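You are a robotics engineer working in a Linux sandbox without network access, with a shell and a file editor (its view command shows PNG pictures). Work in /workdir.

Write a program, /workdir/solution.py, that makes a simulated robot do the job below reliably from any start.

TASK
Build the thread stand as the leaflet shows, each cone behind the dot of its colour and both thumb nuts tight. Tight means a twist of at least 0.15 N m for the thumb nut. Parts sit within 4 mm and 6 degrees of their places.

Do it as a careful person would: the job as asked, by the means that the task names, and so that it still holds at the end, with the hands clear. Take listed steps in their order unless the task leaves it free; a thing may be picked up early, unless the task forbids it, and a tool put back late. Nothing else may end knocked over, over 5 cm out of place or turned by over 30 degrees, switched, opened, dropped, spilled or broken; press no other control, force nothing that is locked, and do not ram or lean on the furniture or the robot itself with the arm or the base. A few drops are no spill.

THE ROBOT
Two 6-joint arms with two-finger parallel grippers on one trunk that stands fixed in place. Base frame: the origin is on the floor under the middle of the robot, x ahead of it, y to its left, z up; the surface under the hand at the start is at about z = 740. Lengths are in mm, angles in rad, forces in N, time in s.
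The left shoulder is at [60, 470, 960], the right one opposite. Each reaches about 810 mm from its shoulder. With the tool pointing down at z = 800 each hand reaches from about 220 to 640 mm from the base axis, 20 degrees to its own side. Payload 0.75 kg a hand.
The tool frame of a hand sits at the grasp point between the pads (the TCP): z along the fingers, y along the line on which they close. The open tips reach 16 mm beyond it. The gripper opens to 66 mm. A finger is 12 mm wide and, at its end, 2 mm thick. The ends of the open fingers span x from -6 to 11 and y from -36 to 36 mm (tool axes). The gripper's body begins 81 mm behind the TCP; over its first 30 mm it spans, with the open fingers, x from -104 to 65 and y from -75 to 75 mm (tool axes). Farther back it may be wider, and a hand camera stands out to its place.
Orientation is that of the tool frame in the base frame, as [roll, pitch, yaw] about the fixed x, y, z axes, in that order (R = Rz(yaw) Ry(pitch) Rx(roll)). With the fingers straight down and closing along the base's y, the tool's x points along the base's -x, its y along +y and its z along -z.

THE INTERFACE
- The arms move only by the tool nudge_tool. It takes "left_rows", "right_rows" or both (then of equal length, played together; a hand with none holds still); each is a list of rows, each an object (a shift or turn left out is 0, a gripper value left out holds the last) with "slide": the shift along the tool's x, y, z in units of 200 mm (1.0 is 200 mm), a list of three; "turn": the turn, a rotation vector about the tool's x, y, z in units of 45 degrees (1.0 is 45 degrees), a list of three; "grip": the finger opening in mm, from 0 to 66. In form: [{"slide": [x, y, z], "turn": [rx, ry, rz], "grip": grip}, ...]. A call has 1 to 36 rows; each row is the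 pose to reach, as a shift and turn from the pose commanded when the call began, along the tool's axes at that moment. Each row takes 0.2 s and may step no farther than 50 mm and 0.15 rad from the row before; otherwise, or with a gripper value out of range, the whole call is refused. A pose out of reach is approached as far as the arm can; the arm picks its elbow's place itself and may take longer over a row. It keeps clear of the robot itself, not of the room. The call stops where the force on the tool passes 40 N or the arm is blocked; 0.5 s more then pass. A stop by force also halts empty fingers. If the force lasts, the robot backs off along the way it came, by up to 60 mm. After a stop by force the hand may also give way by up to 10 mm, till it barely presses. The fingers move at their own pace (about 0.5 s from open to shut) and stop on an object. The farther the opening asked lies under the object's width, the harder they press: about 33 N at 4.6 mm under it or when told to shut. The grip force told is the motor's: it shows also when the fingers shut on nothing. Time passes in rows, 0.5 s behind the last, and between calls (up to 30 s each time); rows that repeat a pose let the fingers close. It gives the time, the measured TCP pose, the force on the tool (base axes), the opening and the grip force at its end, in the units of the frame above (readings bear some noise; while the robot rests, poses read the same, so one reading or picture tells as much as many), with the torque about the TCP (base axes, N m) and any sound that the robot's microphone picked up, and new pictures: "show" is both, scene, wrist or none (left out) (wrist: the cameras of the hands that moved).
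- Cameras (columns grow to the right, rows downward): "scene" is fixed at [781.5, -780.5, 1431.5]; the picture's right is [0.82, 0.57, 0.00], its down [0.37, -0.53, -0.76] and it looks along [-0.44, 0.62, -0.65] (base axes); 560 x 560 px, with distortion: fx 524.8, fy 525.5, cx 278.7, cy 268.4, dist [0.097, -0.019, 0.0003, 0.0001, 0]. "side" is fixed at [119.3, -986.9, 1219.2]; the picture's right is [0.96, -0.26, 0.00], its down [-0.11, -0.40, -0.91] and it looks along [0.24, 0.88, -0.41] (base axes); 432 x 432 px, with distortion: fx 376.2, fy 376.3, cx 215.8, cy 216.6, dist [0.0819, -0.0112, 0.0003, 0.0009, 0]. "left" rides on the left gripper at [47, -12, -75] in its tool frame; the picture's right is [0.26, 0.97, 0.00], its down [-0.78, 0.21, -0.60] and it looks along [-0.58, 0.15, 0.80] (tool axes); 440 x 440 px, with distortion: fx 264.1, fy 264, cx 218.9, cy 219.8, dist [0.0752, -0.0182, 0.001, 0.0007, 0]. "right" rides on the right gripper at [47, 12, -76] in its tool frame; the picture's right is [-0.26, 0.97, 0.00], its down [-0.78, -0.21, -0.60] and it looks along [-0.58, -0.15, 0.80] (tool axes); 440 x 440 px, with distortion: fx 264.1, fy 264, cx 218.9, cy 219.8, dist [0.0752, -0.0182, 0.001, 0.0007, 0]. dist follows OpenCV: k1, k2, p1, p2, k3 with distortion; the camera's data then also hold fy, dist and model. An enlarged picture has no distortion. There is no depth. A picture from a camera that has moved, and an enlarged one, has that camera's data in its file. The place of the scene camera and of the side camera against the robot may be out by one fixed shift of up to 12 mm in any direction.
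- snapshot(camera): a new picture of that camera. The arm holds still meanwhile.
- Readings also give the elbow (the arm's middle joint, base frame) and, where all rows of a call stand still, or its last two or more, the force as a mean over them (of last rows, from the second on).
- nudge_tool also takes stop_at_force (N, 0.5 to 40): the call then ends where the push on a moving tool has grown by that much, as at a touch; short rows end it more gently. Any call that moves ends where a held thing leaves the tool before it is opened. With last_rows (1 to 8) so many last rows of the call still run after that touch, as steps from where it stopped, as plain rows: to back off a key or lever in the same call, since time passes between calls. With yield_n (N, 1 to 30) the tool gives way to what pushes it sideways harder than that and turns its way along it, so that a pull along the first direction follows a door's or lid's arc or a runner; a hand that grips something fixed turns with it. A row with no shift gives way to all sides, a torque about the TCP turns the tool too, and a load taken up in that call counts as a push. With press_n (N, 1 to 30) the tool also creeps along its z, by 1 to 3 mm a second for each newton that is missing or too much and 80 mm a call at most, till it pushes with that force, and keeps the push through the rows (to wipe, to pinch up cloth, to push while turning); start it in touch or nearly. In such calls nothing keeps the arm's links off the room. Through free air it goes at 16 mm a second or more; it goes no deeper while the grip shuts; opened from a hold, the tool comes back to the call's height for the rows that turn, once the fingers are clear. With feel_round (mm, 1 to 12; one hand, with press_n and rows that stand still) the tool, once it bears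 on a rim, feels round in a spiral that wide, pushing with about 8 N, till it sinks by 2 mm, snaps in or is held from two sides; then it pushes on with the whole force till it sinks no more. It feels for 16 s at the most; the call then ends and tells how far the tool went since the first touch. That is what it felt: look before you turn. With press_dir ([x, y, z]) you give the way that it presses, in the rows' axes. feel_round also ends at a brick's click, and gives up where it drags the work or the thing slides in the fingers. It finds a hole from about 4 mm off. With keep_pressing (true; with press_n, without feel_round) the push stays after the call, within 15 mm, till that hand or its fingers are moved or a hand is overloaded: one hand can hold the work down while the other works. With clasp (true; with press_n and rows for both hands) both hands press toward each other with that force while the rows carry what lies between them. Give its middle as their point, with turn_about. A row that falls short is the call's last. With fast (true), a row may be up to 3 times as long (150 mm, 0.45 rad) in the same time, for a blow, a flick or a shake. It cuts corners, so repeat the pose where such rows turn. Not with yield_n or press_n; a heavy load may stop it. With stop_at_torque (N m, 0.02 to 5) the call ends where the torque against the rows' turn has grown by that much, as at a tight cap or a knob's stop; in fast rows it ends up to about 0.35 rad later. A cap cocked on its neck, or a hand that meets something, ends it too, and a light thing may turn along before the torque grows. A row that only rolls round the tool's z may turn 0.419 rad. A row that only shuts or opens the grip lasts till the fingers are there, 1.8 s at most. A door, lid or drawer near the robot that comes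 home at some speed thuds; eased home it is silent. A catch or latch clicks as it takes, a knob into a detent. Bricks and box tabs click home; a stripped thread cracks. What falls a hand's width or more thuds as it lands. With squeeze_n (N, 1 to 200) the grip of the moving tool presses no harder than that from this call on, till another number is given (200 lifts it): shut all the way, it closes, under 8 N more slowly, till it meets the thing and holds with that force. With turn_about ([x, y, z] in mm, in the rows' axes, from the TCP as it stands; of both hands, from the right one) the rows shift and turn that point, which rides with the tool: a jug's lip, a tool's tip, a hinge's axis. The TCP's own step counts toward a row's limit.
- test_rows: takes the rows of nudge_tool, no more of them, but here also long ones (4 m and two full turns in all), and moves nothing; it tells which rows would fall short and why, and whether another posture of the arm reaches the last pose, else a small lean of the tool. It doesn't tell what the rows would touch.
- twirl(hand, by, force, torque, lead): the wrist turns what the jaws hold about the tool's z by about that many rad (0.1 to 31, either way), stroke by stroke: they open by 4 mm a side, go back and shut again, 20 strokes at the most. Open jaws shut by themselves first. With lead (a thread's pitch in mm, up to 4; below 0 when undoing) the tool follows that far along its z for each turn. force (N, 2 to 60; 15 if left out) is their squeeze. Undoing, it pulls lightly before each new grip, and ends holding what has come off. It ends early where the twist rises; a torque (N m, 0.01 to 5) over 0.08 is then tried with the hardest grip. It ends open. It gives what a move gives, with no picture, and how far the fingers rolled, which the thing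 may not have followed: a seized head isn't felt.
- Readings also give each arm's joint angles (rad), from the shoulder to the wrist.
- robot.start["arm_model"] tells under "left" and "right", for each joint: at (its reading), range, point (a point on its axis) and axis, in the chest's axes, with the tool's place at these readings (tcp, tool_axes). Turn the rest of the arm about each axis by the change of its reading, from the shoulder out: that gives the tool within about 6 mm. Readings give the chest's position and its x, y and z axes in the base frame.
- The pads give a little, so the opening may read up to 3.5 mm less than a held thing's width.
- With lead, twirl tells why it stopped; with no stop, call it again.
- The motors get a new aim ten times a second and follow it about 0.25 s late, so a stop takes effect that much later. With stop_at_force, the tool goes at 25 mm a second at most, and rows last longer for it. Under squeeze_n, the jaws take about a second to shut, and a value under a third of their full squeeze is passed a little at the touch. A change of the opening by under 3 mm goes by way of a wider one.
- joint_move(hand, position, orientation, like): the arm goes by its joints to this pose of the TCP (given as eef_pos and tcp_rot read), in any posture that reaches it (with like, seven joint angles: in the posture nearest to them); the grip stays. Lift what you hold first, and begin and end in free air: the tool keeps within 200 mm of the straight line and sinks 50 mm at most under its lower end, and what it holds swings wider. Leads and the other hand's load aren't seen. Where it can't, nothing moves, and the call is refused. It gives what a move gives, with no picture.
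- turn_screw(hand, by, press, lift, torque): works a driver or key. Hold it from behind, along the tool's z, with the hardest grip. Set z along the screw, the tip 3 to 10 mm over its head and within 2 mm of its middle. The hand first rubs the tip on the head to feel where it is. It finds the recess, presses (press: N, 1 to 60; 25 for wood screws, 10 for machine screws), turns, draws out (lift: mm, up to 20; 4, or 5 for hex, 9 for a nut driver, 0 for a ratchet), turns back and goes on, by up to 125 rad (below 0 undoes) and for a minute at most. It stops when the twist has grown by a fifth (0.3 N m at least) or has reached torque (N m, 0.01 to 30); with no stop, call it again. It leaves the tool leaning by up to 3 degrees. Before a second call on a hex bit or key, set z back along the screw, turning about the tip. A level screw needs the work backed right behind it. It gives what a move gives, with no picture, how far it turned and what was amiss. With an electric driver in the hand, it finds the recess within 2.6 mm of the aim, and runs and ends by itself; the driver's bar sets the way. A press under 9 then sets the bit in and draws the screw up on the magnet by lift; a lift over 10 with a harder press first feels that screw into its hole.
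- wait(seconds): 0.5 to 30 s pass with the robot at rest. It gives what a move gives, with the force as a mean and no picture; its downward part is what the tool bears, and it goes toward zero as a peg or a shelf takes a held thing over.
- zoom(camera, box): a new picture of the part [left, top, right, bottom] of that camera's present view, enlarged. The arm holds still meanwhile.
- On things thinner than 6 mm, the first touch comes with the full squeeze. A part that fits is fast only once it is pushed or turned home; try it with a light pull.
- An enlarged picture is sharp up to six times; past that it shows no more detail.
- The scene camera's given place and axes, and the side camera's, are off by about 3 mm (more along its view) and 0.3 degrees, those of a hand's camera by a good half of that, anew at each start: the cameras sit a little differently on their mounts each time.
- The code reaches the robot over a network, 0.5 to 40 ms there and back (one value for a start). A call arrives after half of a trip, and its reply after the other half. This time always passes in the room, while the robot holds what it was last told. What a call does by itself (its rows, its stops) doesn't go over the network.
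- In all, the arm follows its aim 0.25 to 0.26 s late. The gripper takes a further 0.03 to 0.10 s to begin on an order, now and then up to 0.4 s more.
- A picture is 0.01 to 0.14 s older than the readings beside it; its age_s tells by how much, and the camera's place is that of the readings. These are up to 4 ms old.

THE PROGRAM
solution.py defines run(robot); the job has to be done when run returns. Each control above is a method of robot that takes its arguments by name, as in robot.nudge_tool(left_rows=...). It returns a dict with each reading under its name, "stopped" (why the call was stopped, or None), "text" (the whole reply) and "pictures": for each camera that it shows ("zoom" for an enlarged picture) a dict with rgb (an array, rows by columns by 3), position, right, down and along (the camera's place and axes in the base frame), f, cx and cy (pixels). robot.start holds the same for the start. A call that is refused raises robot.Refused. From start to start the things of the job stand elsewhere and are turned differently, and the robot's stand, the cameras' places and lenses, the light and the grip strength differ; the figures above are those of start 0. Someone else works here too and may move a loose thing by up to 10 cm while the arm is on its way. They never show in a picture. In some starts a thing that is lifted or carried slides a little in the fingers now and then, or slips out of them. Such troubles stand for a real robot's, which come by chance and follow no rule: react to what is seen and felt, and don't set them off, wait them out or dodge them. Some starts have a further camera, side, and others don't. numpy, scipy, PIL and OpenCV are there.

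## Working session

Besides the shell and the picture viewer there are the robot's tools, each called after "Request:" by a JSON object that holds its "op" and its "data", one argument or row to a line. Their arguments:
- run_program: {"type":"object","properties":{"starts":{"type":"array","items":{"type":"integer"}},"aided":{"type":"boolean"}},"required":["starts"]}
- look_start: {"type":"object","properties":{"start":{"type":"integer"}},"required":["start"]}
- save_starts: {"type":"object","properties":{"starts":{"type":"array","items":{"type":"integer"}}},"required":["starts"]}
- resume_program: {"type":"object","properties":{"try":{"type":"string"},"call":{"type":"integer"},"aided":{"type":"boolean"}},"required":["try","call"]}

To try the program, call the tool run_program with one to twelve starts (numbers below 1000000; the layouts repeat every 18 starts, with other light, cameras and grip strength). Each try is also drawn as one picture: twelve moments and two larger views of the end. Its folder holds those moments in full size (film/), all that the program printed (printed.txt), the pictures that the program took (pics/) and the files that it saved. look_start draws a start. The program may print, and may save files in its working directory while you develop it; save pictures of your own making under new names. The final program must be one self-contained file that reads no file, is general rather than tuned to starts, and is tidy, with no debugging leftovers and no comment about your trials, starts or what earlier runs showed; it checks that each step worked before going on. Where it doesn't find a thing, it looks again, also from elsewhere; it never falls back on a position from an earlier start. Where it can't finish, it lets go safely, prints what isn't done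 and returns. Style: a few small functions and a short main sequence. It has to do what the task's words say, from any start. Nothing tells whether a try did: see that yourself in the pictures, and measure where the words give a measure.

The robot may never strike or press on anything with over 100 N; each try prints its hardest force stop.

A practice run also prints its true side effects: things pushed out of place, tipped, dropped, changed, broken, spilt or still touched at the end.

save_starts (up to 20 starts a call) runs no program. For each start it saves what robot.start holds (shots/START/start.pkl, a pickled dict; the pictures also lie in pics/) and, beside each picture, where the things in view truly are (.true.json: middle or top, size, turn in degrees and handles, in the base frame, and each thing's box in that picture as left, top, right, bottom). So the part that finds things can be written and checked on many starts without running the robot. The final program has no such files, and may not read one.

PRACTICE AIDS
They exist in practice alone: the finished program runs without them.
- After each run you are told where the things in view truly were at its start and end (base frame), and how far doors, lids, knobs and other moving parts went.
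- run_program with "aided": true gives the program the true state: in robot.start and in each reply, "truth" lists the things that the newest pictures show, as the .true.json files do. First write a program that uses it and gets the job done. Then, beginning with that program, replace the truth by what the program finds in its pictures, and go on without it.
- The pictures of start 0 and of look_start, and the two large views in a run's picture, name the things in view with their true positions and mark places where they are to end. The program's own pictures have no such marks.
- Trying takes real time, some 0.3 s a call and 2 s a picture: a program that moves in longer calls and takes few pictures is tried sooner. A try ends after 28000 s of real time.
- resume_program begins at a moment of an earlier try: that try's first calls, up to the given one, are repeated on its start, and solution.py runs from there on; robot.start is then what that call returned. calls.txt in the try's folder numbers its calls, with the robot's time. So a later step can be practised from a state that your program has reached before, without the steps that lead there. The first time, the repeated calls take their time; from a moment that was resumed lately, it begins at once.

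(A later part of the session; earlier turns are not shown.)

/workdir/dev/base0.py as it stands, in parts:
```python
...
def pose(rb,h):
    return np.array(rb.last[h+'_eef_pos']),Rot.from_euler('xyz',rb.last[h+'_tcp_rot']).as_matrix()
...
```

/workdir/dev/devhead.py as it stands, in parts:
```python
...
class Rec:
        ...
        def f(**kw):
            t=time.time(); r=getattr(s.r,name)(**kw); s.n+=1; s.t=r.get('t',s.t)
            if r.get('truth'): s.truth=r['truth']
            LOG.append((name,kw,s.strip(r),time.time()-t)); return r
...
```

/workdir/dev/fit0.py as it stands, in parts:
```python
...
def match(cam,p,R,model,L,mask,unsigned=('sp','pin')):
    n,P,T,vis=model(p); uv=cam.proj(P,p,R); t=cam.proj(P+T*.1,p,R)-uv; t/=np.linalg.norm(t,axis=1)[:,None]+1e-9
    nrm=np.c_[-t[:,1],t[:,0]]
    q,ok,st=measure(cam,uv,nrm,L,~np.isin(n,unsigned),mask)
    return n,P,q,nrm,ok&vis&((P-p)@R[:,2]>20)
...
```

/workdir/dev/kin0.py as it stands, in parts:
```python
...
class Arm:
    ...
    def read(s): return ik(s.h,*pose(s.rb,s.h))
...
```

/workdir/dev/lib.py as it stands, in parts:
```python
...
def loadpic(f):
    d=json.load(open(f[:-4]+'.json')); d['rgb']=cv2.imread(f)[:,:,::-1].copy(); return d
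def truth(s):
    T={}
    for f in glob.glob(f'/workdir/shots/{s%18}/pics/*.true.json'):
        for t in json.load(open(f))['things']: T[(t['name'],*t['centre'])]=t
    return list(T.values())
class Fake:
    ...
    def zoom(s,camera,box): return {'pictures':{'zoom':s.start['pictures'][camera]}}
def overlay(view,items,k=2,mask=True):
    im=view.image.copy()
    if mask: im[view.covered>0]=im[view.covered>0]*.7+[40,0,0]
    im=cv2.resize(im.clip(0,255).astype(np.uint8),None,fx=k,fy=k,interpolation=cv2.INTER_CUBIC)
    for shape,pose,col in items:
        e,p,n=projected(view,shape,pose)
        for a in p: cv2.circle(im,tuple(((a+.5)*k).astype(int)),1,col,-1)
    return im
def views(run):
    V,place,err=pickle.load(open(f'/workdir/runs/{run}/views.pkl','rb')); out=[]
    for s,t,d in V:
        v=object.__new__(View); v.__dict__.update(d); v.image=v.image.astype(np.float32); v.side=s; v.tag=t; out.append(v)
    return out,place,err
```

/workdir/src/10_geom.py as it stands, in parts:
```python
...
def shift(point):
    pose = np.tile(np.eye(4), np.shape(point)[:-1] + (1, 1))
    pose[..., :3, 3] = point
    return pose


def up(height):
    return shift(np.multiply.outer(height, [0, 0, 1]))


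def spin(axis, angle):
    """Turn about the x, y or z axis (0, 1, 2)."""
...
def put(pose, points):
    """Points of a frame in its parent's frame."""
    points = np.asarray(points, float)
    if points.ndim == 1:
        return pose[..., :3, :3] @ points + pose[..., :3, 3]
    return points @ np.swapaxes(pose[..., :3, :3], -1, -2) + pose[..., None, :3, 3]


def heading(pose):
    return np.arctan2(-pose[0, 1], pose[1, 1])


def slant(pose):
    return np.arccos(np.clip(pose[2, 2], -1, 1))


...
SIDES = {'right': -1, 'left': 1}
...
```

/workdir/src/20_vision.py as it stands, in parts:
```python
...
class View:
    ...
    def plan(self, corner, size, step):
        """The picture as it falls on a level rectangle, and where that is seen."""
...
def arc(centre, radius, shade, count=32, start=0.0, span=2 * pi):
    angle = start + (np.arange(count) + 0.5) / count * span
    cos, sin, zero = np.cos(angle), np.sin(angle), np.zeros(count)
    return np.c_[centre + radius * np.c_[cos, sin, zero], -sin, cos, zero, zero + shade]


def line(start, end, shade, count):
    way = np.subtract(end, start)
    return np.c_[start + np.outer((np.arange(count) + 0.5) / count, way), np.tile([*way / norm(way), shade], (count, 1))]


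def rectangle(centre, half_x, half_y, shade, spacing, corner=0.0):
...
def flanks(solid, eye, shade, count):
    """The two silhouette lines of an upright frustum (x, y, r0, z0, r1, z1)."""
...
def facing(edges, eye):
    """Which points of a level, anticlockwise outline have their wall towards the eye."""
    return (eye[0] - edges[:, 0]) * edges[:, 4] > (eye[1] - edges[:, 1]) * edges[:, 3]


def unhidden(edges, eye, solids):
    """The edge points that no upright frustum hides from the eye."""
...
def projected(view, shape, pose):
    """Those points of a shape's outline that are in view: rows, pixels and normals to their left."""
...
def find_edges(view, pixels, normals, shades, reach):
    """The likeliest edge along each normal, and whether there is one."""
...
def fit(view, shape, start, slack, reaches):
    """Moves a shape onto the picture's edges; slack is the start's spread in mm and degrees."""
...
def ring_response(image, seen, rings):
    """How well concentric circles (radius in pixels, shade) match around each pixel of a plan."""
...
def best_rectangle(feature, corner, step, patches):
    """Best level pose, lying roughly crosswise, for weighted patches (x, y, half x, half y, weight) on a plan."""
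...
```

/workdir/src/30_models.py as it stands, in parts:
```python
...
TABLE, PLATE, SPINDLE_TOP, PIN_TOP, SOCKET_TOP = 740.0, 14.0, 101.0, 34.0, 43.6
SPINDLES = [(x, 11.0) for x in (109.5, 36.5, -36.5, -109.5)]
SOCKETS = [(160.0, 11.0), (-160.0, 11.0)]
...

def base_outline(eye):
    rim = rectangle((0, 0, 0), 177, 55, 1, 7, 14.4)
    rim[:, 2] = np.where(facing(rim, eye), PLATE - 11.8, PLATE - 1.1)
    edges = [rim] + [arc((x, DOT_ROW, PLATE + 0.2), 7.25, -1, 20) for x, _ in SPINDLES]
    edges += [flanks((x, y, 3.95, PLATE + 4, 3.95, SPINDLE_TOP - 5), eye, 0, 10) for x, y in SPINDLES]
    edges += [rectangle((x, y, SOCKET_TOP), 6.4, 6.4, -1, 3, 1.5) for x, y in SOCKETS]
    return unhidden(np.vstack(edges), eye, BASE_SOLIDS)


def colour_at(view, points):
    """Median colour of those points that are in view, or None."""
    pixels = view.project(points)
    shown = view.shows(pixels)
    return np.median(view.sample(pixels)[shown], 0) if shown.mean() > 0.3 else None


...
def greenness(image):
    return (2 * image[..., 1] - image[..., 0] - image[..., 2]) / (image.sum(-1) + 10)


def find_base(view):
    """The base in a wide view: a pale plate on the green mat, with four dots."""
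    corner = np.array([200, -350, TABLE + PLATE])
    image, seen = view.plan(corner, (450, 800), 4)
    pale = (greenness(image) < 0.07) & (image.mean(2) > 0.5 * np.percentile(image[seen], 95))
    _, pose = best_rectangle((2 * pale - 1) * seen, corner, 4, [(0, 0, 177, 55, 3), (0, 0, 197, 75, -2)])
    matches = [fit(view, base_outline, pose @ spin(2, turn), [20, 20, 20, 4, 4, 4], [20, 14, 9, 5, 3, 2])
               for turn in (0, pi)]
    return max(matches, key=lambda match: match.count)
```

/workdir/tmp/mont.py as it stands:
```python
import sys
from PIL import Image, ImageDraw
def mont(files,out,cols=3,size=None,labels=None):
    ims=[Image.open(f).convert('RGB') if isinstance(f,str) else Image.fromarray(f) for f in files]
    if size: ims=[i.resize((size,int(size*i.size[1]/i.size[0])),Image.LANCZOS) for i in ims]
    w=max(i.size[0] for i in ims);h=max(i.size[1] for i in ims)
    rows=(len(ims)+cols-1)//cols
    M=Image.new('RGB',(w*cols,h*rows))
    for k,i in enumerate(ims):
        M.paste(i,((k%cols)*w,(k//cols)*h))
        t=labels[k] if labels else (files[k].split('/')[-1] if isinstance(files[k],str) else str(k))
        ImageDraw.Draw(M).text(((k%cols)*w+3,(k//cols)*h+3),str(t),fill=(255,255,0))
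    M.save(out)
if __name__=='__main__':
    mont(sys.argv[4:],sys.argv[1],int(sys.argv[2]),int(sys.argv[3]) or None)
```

View /workdir/tmp/a.png

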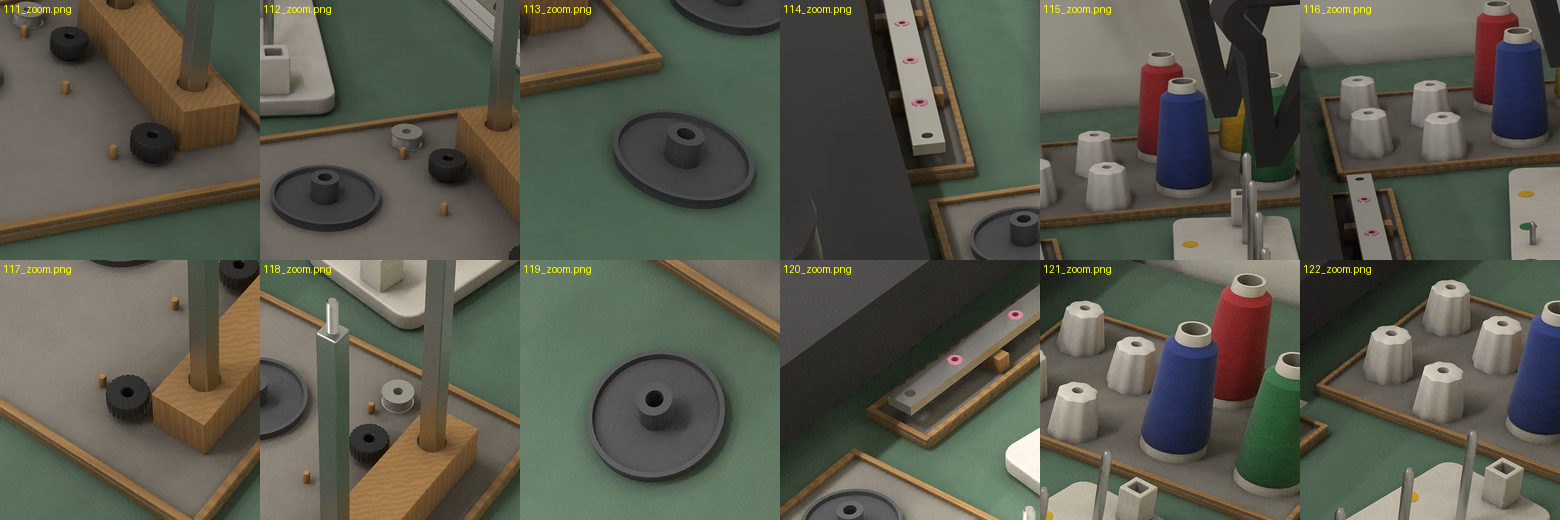

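```bash
cd /workdir && cat > tmp/t6.py <<'EOF'
exec(open('dev/lib.py').read())
V,pl,err=views('011_start0'); V={v.tag+str(i):v for i,v in enumerate([v for v in V if v.tag not in('first','cal','survey')])}
def hit(v,uv,z):
    d=v.pose[:3,:3]@inv(v.lens)@np.r_[np.array(uv)*440/320,1]; return v.pose[:3,3]+d*(z-v.pose[2,3])/d[2]
def rad(v,c,r):
    for L in (8,5,3,3):
        m=fit(v,lambda e:arc((0,0,0),r,0,64),shift(c),[3,3,1e-3,1e-3,1e-3,1e-3],[L]); c=m.pose[:3,3]
        e,p,n=projected(v,lambda e:arc((0,0,0),r,0,64),m.pose); f,g=find_edges(v,p,n,e[:,6],L); R=[norm(hit(v,x*320/440,c[2])-c) for x in f[g]]; r=np.median(R)
    return c,np.percentile(R,[10,50,90])
for k,uv,z,rs in (('nut0',(119,178),762,(3.6,11.7)),('bobbin1',(137,208),757.5,(3.1,10.3)),('dish2',(146,172),764,(4.5,9.1)),('dish2',(146,158),753,(32.2,34.5)),('holder10',(163,155),786,(4.5,16)),('cone11',(158,153),858,(11.3,14.7)),('cone11',(158,143),848,(22,)),('bar6',(130,178),768,(4,))):
    for r in rs: print(k,z,*rad(V[k],hit(V[k],uv,z),r))
v=V['bar6']; print([hit(v,u,768) for u in [(78,145),(101,227),(309,138)]]); print('slab',[hit(v,u,z) for u,z in [((0,66),833),((200,2),833),((0,92),793)]])
v=V['block5']; print([hit(v,u,772) for u in [(38,66),(72,104),(264,39)]])
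fs=sorted(glob.glob('runs/012_start0/pics/*zoom.png'))[-12:]
def crop(i,x,y,w):
    im=cv2.imread(fs[i])[:,:,::-1]; k=len(im)/260; return np.clip(im[int((y-w)*k):int((y+w)*k),int((x-w)*k):int((x+w)*k)]*1.7,0,255).astype(np.uint8)
mont([crop(0,152,145,30),crop(0,69,45,30),crop(1,146,137,22),crop(3,146,135,30),crop(6,128,137,30),crop(7,138,136,22)],'tmp/a.png',3,400)
for i in (0,1,3,6): d=loadpic(fs[i]); print(d['position'],d['f'])
EOF
python3 tmp/t6.py
```

```text
nut0 762 [ 446.05 -387.57  762.  ] [3.38 3.63 3.83]
nut0 762 [ 446.09 -387.21  762.  ] [11.68 11.95 12.21]
bobbin1 757.5 [ 431.68 -227.31  757.5 ] [3.08 3.1  3.12]
bobbin1 757.5 [ 431.59 -227.26  757.5 ] [10.37 10.41 10.45]
dish2 764 [ 355.8  -281.54  764.  ] [4.43 4.44 4.47]
dish2 764 [ 355.76 -281.5   764.  ] [8.95 8.97 9.  ]
dish2 753 [ 353.47 -281.23  753.  ] [31.56 32.05 32.46]
dish2 753 [ 353.22 -280.83  753.  ] [33.5  33.93 34.31]
holder10 786 [242.89 305.52 786.  ] [4.74 4.87 5.13]
holder10 786 [242.42 305.3  786.  ] [16.02 16.39 16.48]
cone11 858 [394.26 302.81 858.  ] [10.7  10.75 10.76]
cone11 858 [393.28 302.37 858.  ] [13.89 14.13 14.41]
cone11 848 [393.29 302.42 848.  ] [20.94 21.24 21.49]
bar6 768 [ 210.36 -146.04  768.  ] [4.   4.02 4.04]
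[array([ 199.14, -157.22,  768.  ]), array([ 220.8 , -158.03,  768.  ]), array([211.83, -96.  , 768.  ])]
slab [array([ 180.35, -154.18,  833.  ]), array([ 179.34, -118.63,  833.  ]), array([ 183.23, -166.09,  793.  ])]
[array([ 465.26, -389.33,  772.  ]), array([ 501.02, -385.32,  772.  ]), array([ 496.98, -238.57,  772.  ])]
[119.3, -986.9, 1219.2] 2272.9
[119.3, -986.9, 1219.2] 2265.5
[119.3, -986.9, 1219.2] 2263.0
[781.5, -780.5, 1431.5] 3169.5
```

View /workdir/tmp/a.png

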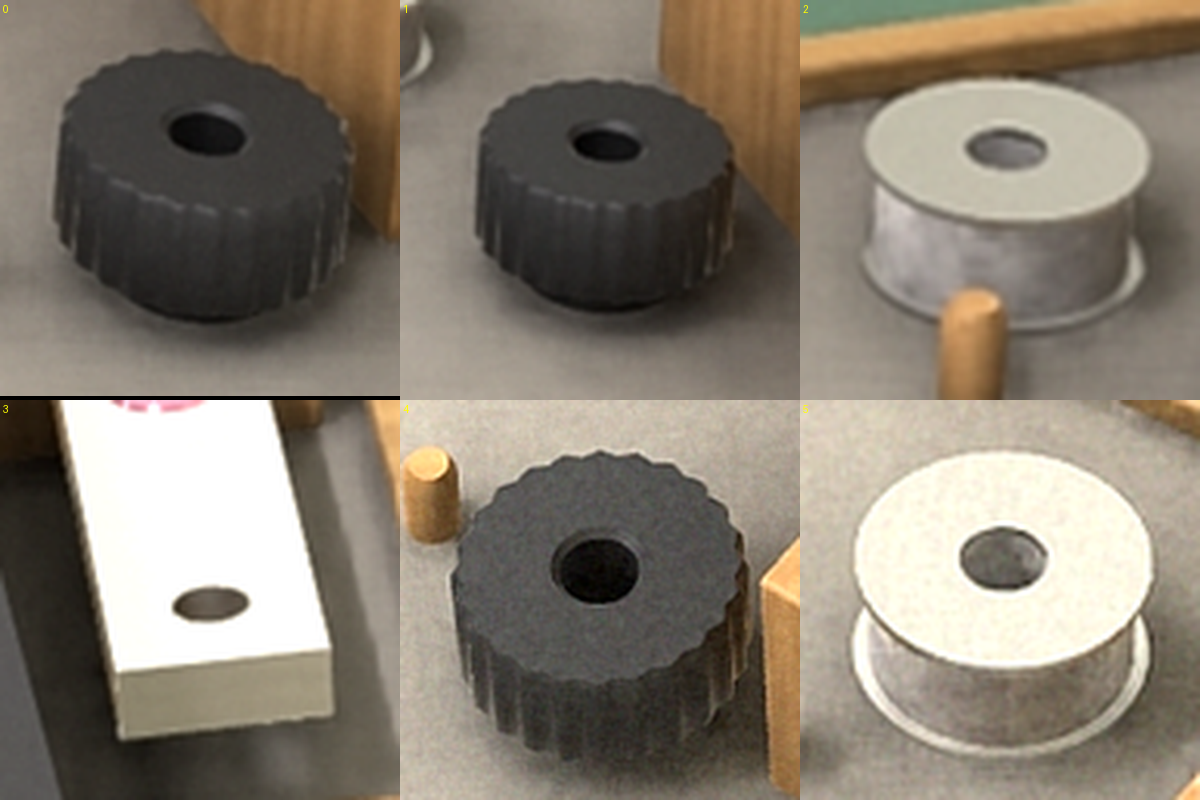

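```bash
cd /workdir
cat > tmp/t6.py <<'EOF'
exec(open('dev/lib.py').read())
V,pl,err=views('012_start3'); S=[v for v in V if v.tag=='tile']
P=[v.plan([170,-450,751],(700,1050),1) for v in S]
im=sum(i*s[...,None] for i,s in P)/np.maximum(sum(s for i,s in P),1)[...,None]
im=im.astype(np.uint8).transpose(1,0,2).copy()
for x in range(200,870,50): cv2.putText(im,str(x),(0,x-170+4),0,.4,(255,255,0)); cv2.line(im,(30,x-170),(40,x-170),(255,255,0))
for y in range(-400,600,50): cv2.putText(im,str(y),(y+450-10,10),0,.35,(255,255,0)); cv2.line(im,(y+450,12),(y+450,22),(255,255,0))
mont([im],'tmp/a.png',1,1400)
EOF
python3 tmp/t6.py
```

```text
(no output)
```

View /workdir/tmp/a.png

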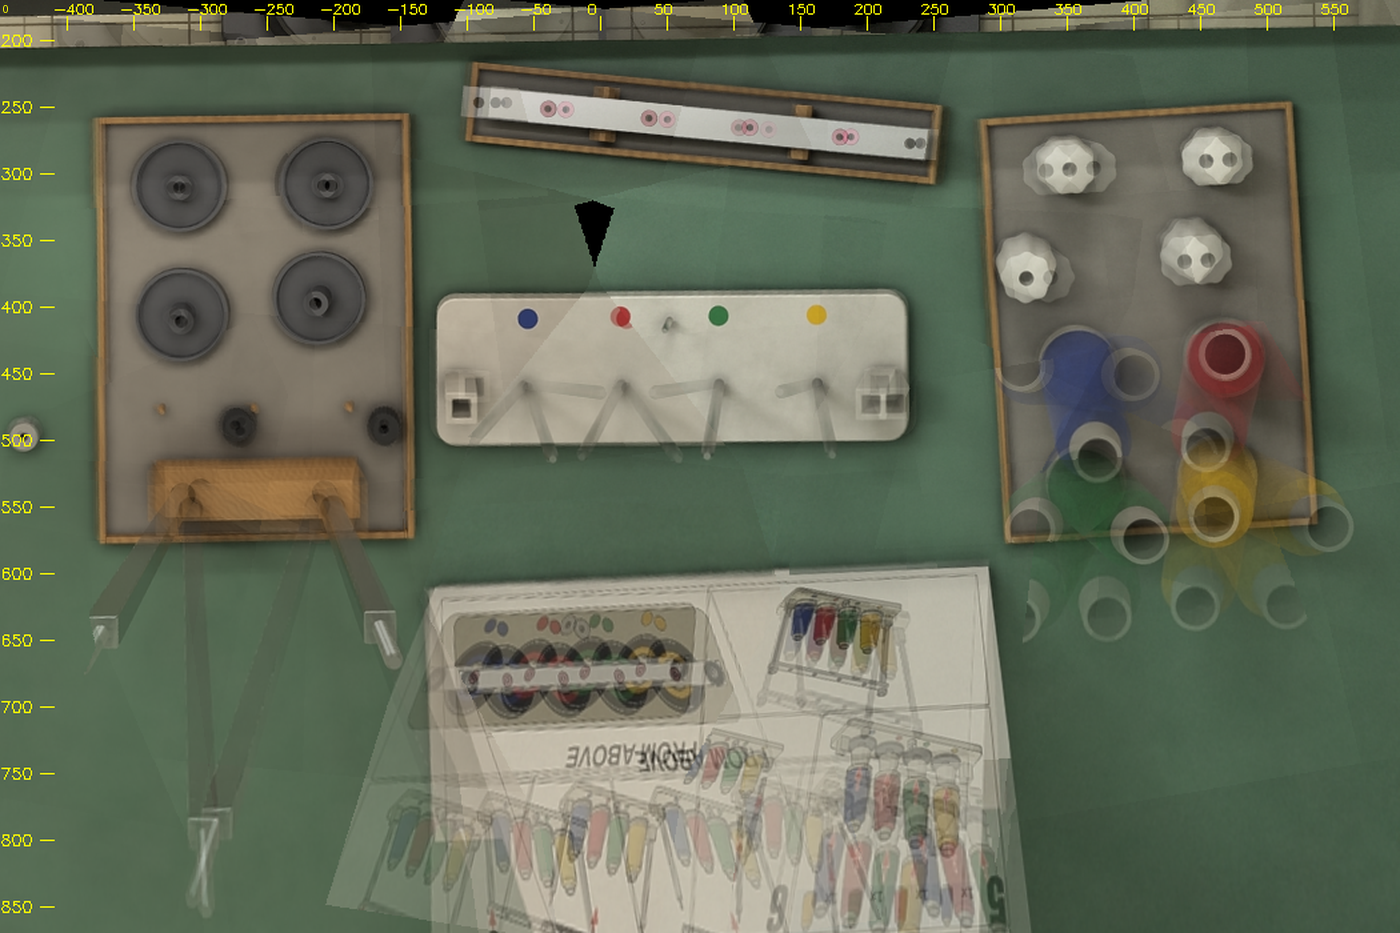

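```bash
cd /workdir && python3 - <<'EOF'
s=open('src/30_models.py').read()
a=s.index("def base_outline")
s=s[:a]+'''def box(pose, half_x, half_y, low, high, corner=0.0):
    """A body with rounded upright edges: its middle's pose, its half sizes and the rounding."""
    return pose @ up((low + high) / 2), np.array([half_x, half_y, (high - low) / 2]), corner


def corners(body, margin=0.0):
    pose, half, corner = body
    ring = arc((0, 0, 0), 1.03, 0, 12)[:, :2]
    ring = np.sign(ring) * (half[:2] - corner) + ring * (corner + margin)
    return put(pose, [(*xy, side * (half[2] + margin)) for xy in ring for side in (1, -1)])


def block_outline(eye, half_x, half_y, low, high, spacing):
    top, foot = (rectangle((0, 0, z), half_x, half_y, 0, spacing, 1.0) for z in (high, low))
    edges = [top[facing(top, eye) | (eye[2] > high)], foot[facing(foot, eye)]]
    for i, j in itertools.product((1, -1), repeat=2):
        if i * eye[0] > half_x or j * eye[1] > half_y:
            edges.append(line((i * half_x, j * half_y, low), (i * half_x, j * half_y, high), 0, int(high - low) // 6))
    return np.vstack(edges)


class Round:
    """A kind of turned part: frustums (r0, z0, r1, z1), circles (radius, z, shade; the top face's
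    come first), and the range of its top's brightness against the ground."""

    def __init__(self, name, solids, rings, tone):
        self.name, self.rings, self.tone = name, rings, tone
        self.solids = [(0, 0, *solid) for solid in solids]
        self.height, self.radius = solids[-1][3], max(solid[0] for solid in solids)
        self.bodies = []
        for r0, z0, r1, z1 in solids:
            cuts = np.linspace((r0, z0), (r1, z1), 2 + int(r0 - r1) // 2)
            self.bodies += [box(np.eye(4), r, r, low, high, r) for (r, low), (_, high) in zip(cuts, cuts[1:])]

    def outline(self, eye):
        edges = [arc((0, 0, z), radius, shade) for radius, z, shade in self.rings]
        edges += [flanks(solid, eye, 0, int(solid[5] - solid[3]) // 4) for solid in self.solids]
        return unhidden(np.vstack(edges), eye, self.solids)


class Post:
    name, height, radius = 'post', 220.0, 8.5
    bodies = [box(np.eye(4), 6, 6, 0, 200), box(np.eye(4), 3, 3, 200, 220, 3)]

    @staticmethod
    def outline(eye):
        stud = (0, 0, 2.85, 200, 2.85, 219)
        edges = [block_outline(eye, 5.9, 5.9, 0, 200, 1.5), flanks(stud, eye, 0, 10)]
        return unhidden(np.vstack(edges), eye, [stud])


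class Bar:
    name, height, radius = 'guide bar', 8.0, 172.0
    bodies = [box(np.eye(4), 172, 11, 0, 8)]

    @staticmethod
    def outline(eye):
        edges = [block_outline(eye, 172, 11, 0, 8, 4)] + [arc((x, 0, 8), 4, 0, 24) for x, _ in SOCKETS]
        return np.vstack(edges + [arc((x, 0, 8), 7.25, 0, 20) for x, _ in SPINDLES])


BOBBIN = Round('bobbin', [(10.4, 0, 10.4, 9.3)], [(3.1, 9.3, -1), (10.4, 9.3, 0)], (0.85, 9))
NUT = Round('thumb nut', [(8, 0, 8, 4), (12, 4, 12, 14)], [(3.4, 14, -1), (12, 14, 0), (12, 4, -1)], (0, 0.85))
DISH = Round('dish', [(34.3, 0, 34.3, 6), (9, 6, 9, 18)],
             [(4.45, 18, -1), (9, 18, 0), (34.3, 6, 0), (32.2, 6, -1)], (0, 1.25))
HOLDER = Round('holder', [(22.5, 0, 15.8, 40)], [(4.8, 40, -1), (15.9, 40, 1)], (1.25, 9))
CONE = Round('cone', [(29.5, 0, 29, 7), (29, 7, 21.3, 102), (14.2, 102, 14, 112)],
             [(10.75, 112, -1), (14, 112, 1), (21.3, 102, 0)], (1.1, 9))
POST, BAR = Post(), Bar()


@dataclass(eq=False)
class Part:
    kind: object
    pose: np.ndarray
    colour: str = None
    seated: bool = False

    @property
    def bodies(self):
        return [(self.pose @ pose, half, corner) for pose, half, corner in self.kind.bodies]

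    @property
    def top(self):
        return put(self.pose, [0, 0, self.kind.height])


'''+s[a:]
s+='''def wooden(image):
    red, green, blue = image.transpose(2, 0, 1)
    return (red > 1.15 * green) & (green > 1.22 * blue) & (green < 2.2 * blue)


def pale(image):
    return (greenness(image) < 0.07) & (image.mean(2) > 0.5 * np.percentile(image, 97))


def pink(image):
    red, green, blue = image.transpose(2, 0, 1)
    return (red > 1.3 * green) & (blue > 0.97 * green) & (red < 2.2 * green)


def find_pattern(views, test, corner, size, step, patches):
    """The pose at which weighted patches best cover what passes a colour test."""
    plans = [view.plan(corner, size, step) for view in views]
    feature = sum(test(image) * seen for image, seen in plans) / np.maximum(sum(seen for _, seen in plans), 1)
    return best_rectangle(feature, corner, step, patches)


def find_tray(views, side):
    corner = (170, 340 * SIDES[side] - 300, TABLE + TRAY_RIM)
    patches = [(0, 0, 123, 165, -0.3), (0, 0, 118, 160, 1.3), (0, 0, 112, 154, -1.3), (0, 0, 107, 149, 0.3)]
    return find_pattern(views, wooden, corner, (560, 600), 2, patches)[1] @ up(-TRAY_RIM)


def find_leaflet(views):
    """The leaflet's frame: the middle of its lower edge, with y up its slope."""
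    patches = [(0, 0, 210, 40, 2), (0, -12, 235, 52, -1)]
    _, pose = find_pattern(views, pale, (500, -400, TABLE + 3), (350, 900), 5, patches)
    pose = pose @ shift([0, -40, 0]) @ spin(0, LEAFLET_SLOPE)
    sheet = rectangle((0, 148.5, 0), 210, 148.5, 1, 10)
    matches = [fit(view, lambda eye: sheet, pose, [10, 10, 10, 1, 2, 2], [14, 9, 5, 3]) for view in views]
    return max(matches, key=lambda match: match.count).pose


def find_bar(views):
    patches = [(x, 0, size, size, weight) for x, _ in SPINDLES for size, weight in ((7, 1.3), (14, -0.3))]
    _, pose = find_pattern(views, pink, (170, -350, TABLE + 28), (450, 800), 2.5, patches)
    matches = [fit(view, BAR.outline, pose @ up(-8), [4, 4, 2, 0.1, 0.1, 2], [7, 5, 3, 2]) for view in views]
    return max(matches, key=lambda match: match.count)


def looks_right(view, kind, pose):
    """Whether the top face has this kind's brightness and no colour."""
    face = colour_at(view, put(pose, arc((0, 0, kind.height), (kind.rings[0][0] + kind.rings[1][0]) / 2, 0)[:, :3]))
    ground = colour_at(view, put(pose, arc((0, 0, 0), kind.radius + 14, 0)[:, :3]))
    if face is None or ground is None:
        return False
    return kind.tone[0] < face.sum() / (ground.sum() + 1) < kind.tone[1] and np.ptp(face) < 0.33 * face.max()


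def find_round(view, kind, corner, size):
    """Upright parts of a kind in a level rectangle of the table."""
    step = kind.rings[1][0] / 8
    corner = np.array([*corner, TABLE + 3 + kind.height])
    image, seen = view.plan(corner, size, step)
    if not seen.any():
        return []
    left, top, width, height = cv2.boundingRect(seen.astype(np.uint8))
    window = np.s_[top:top + height, left:left + width]
    response = ring_response(image[window], seen[window], [(radius / step, shade) for radius, _, shade in kind.rings[:2]])
    peaks = np.argwhere((response > 0.25) & (response == cv2.dilate(response, np.ones((15, 15)))))
    matches = []
    for row, column in sorted(peaks, key=lambda peak: -response[tuple(peak)])[:10]:
        pose = shift(corner + [step * (left + column), step * (top + row), -kind.height])
        if looks_right(view, kind, pose):
            matches.append(fit(view, kind.outline, pose, [3, 3, 3, 0.01, 0.01, 0.01], [4, 3, 2]))
            matches[-1].response = response[row, column]
    return matches


'''
s=s.replace("SPINDLES = [","TRAY_FLOOR, TRAY_RIM, LEAFLET_SLOPE = 6.0, 11.0, radians(55)\nSPINDLES = [",1)
s=s.replace("""    pale = (greenness(image) < 0.07) & (image.mean(2) > 0.5 * np.percentile(image[seen], 95))
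    _, pose = best_rectangle((2 * pale - 1) * seen,""","""    _, pose = best_rectangle((2 * pale(image) - 1) * seen,""")
open('src/30_models.py','w').write(s)
EOF
cat > tmp/t8.py <<'EOF'
exec(open('dev/lib.py').read())
ims=[];FX={}
for n in (0,1,3,5,7,9,13,16):
    V,pl,err=views(f'012_start{n}'); S=[v for v in V if v.tag in('survey','first')]; t=time.time()
    tb=[t for t in truth(n) if 'base' in t['name']][0]['centre']; W=spin(2,np.arctan2(pl[1],pl[0])-np.arctan2(tb[1],tb[0]))
    T=[find_tray(S,s) for s in SIDES]; L=find_leaflet(S); m=find_bar(S); FX[n]=(T,L,m.pose,W)
    posts=[put(inv(T[0])@W,t['centre'])[:2] for t in truth(n) if 'post' in t['name']]; bar=[put(W,t['centre']) for t in truth(n) if 'bar' in t['name']][0]
    print(n,round(time.time()-t,1),np.degrees([heading(x) for x in T]),posts,L[:3,3],np.degrees(slant(L)).round(1),m.pose[:3,3]-bar,round(m.share,2),m.count)
    it=[(lambda e:rectangle((0,0,11),118,160,0,6),x,(255,0,255)) for x in T]+[(lambda e:rectangle((0,148.5,0),210,148.5,0,6),L,(255,0,0)),(BAR.outline,m.pose,(0,255,255))]
    ims+=[overlay(S[2 if n%2 else 9],it,mask=False)]
mont(ims,'tmp/a.png',4,380); pickle.dump(FX,open('tmp/FX.pkl','wb'))
EOF
python3 tmp/t8.py
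```

```text
0 1.1 [-90. -90.] [array([-50.47, 116.48]), array([ 49.52, 117.41])] [546.58   6.79 746.31] 55.5 [-0.36 -0.7  -2.7 ] 0.76 234
1 1.0 [-90. -90.] [array([-49.05, 116.43]), array([ 50.95, 116.63])] [596.41  61.81 751.12] 56.2 [ 2.37  1.58 -1.64] 0.83 238
3 1.0 [-90. -86.] [array([-52.28, 118.13]), array([ 47.7 , 120.07])] [599.2   77.23 752.85] 55.1 [ 2.06 -1.05 -4.92] 0.72 223
5 0.9 [-90. -90.] [array([-48.27, 120.93]), array([ 51.73, 121.36])] [580.2   32.14 753.87] 54.8 [-2.4  -0.14 -5.12] 0.79 314
7 0.9 [-90. -92.] [array([-50.56, 117.54]), array([ 49.44, 117.26])] [600.19 127.82 749.17] 56.0 [ 0.93 -0.8  -4.02] 0.83 328
9 0.9 [-90. -90.] [array([-48.23, 115.87]), array([ 51.76, 115.08])] [553.88  23.22 747.32] 59.1 [ 3.09 -1.62 -0.45] 0.78 272
13 0.9 [-90. -90.] [array([-49.79, 119.9 ]), array([ 50.21, 119.86])] [560.51 177.46 749.08] 58.3 [-2.39 -1.55 -3.73] 0.79 308
16 0.9 [-90. -90.] [array([-48.94, 121.4 ]), array([ 51.06, 121.18])] [559.15  93.12 749.66] 55.6 [-0.35 -0.56  0.29] 0.72 247
```

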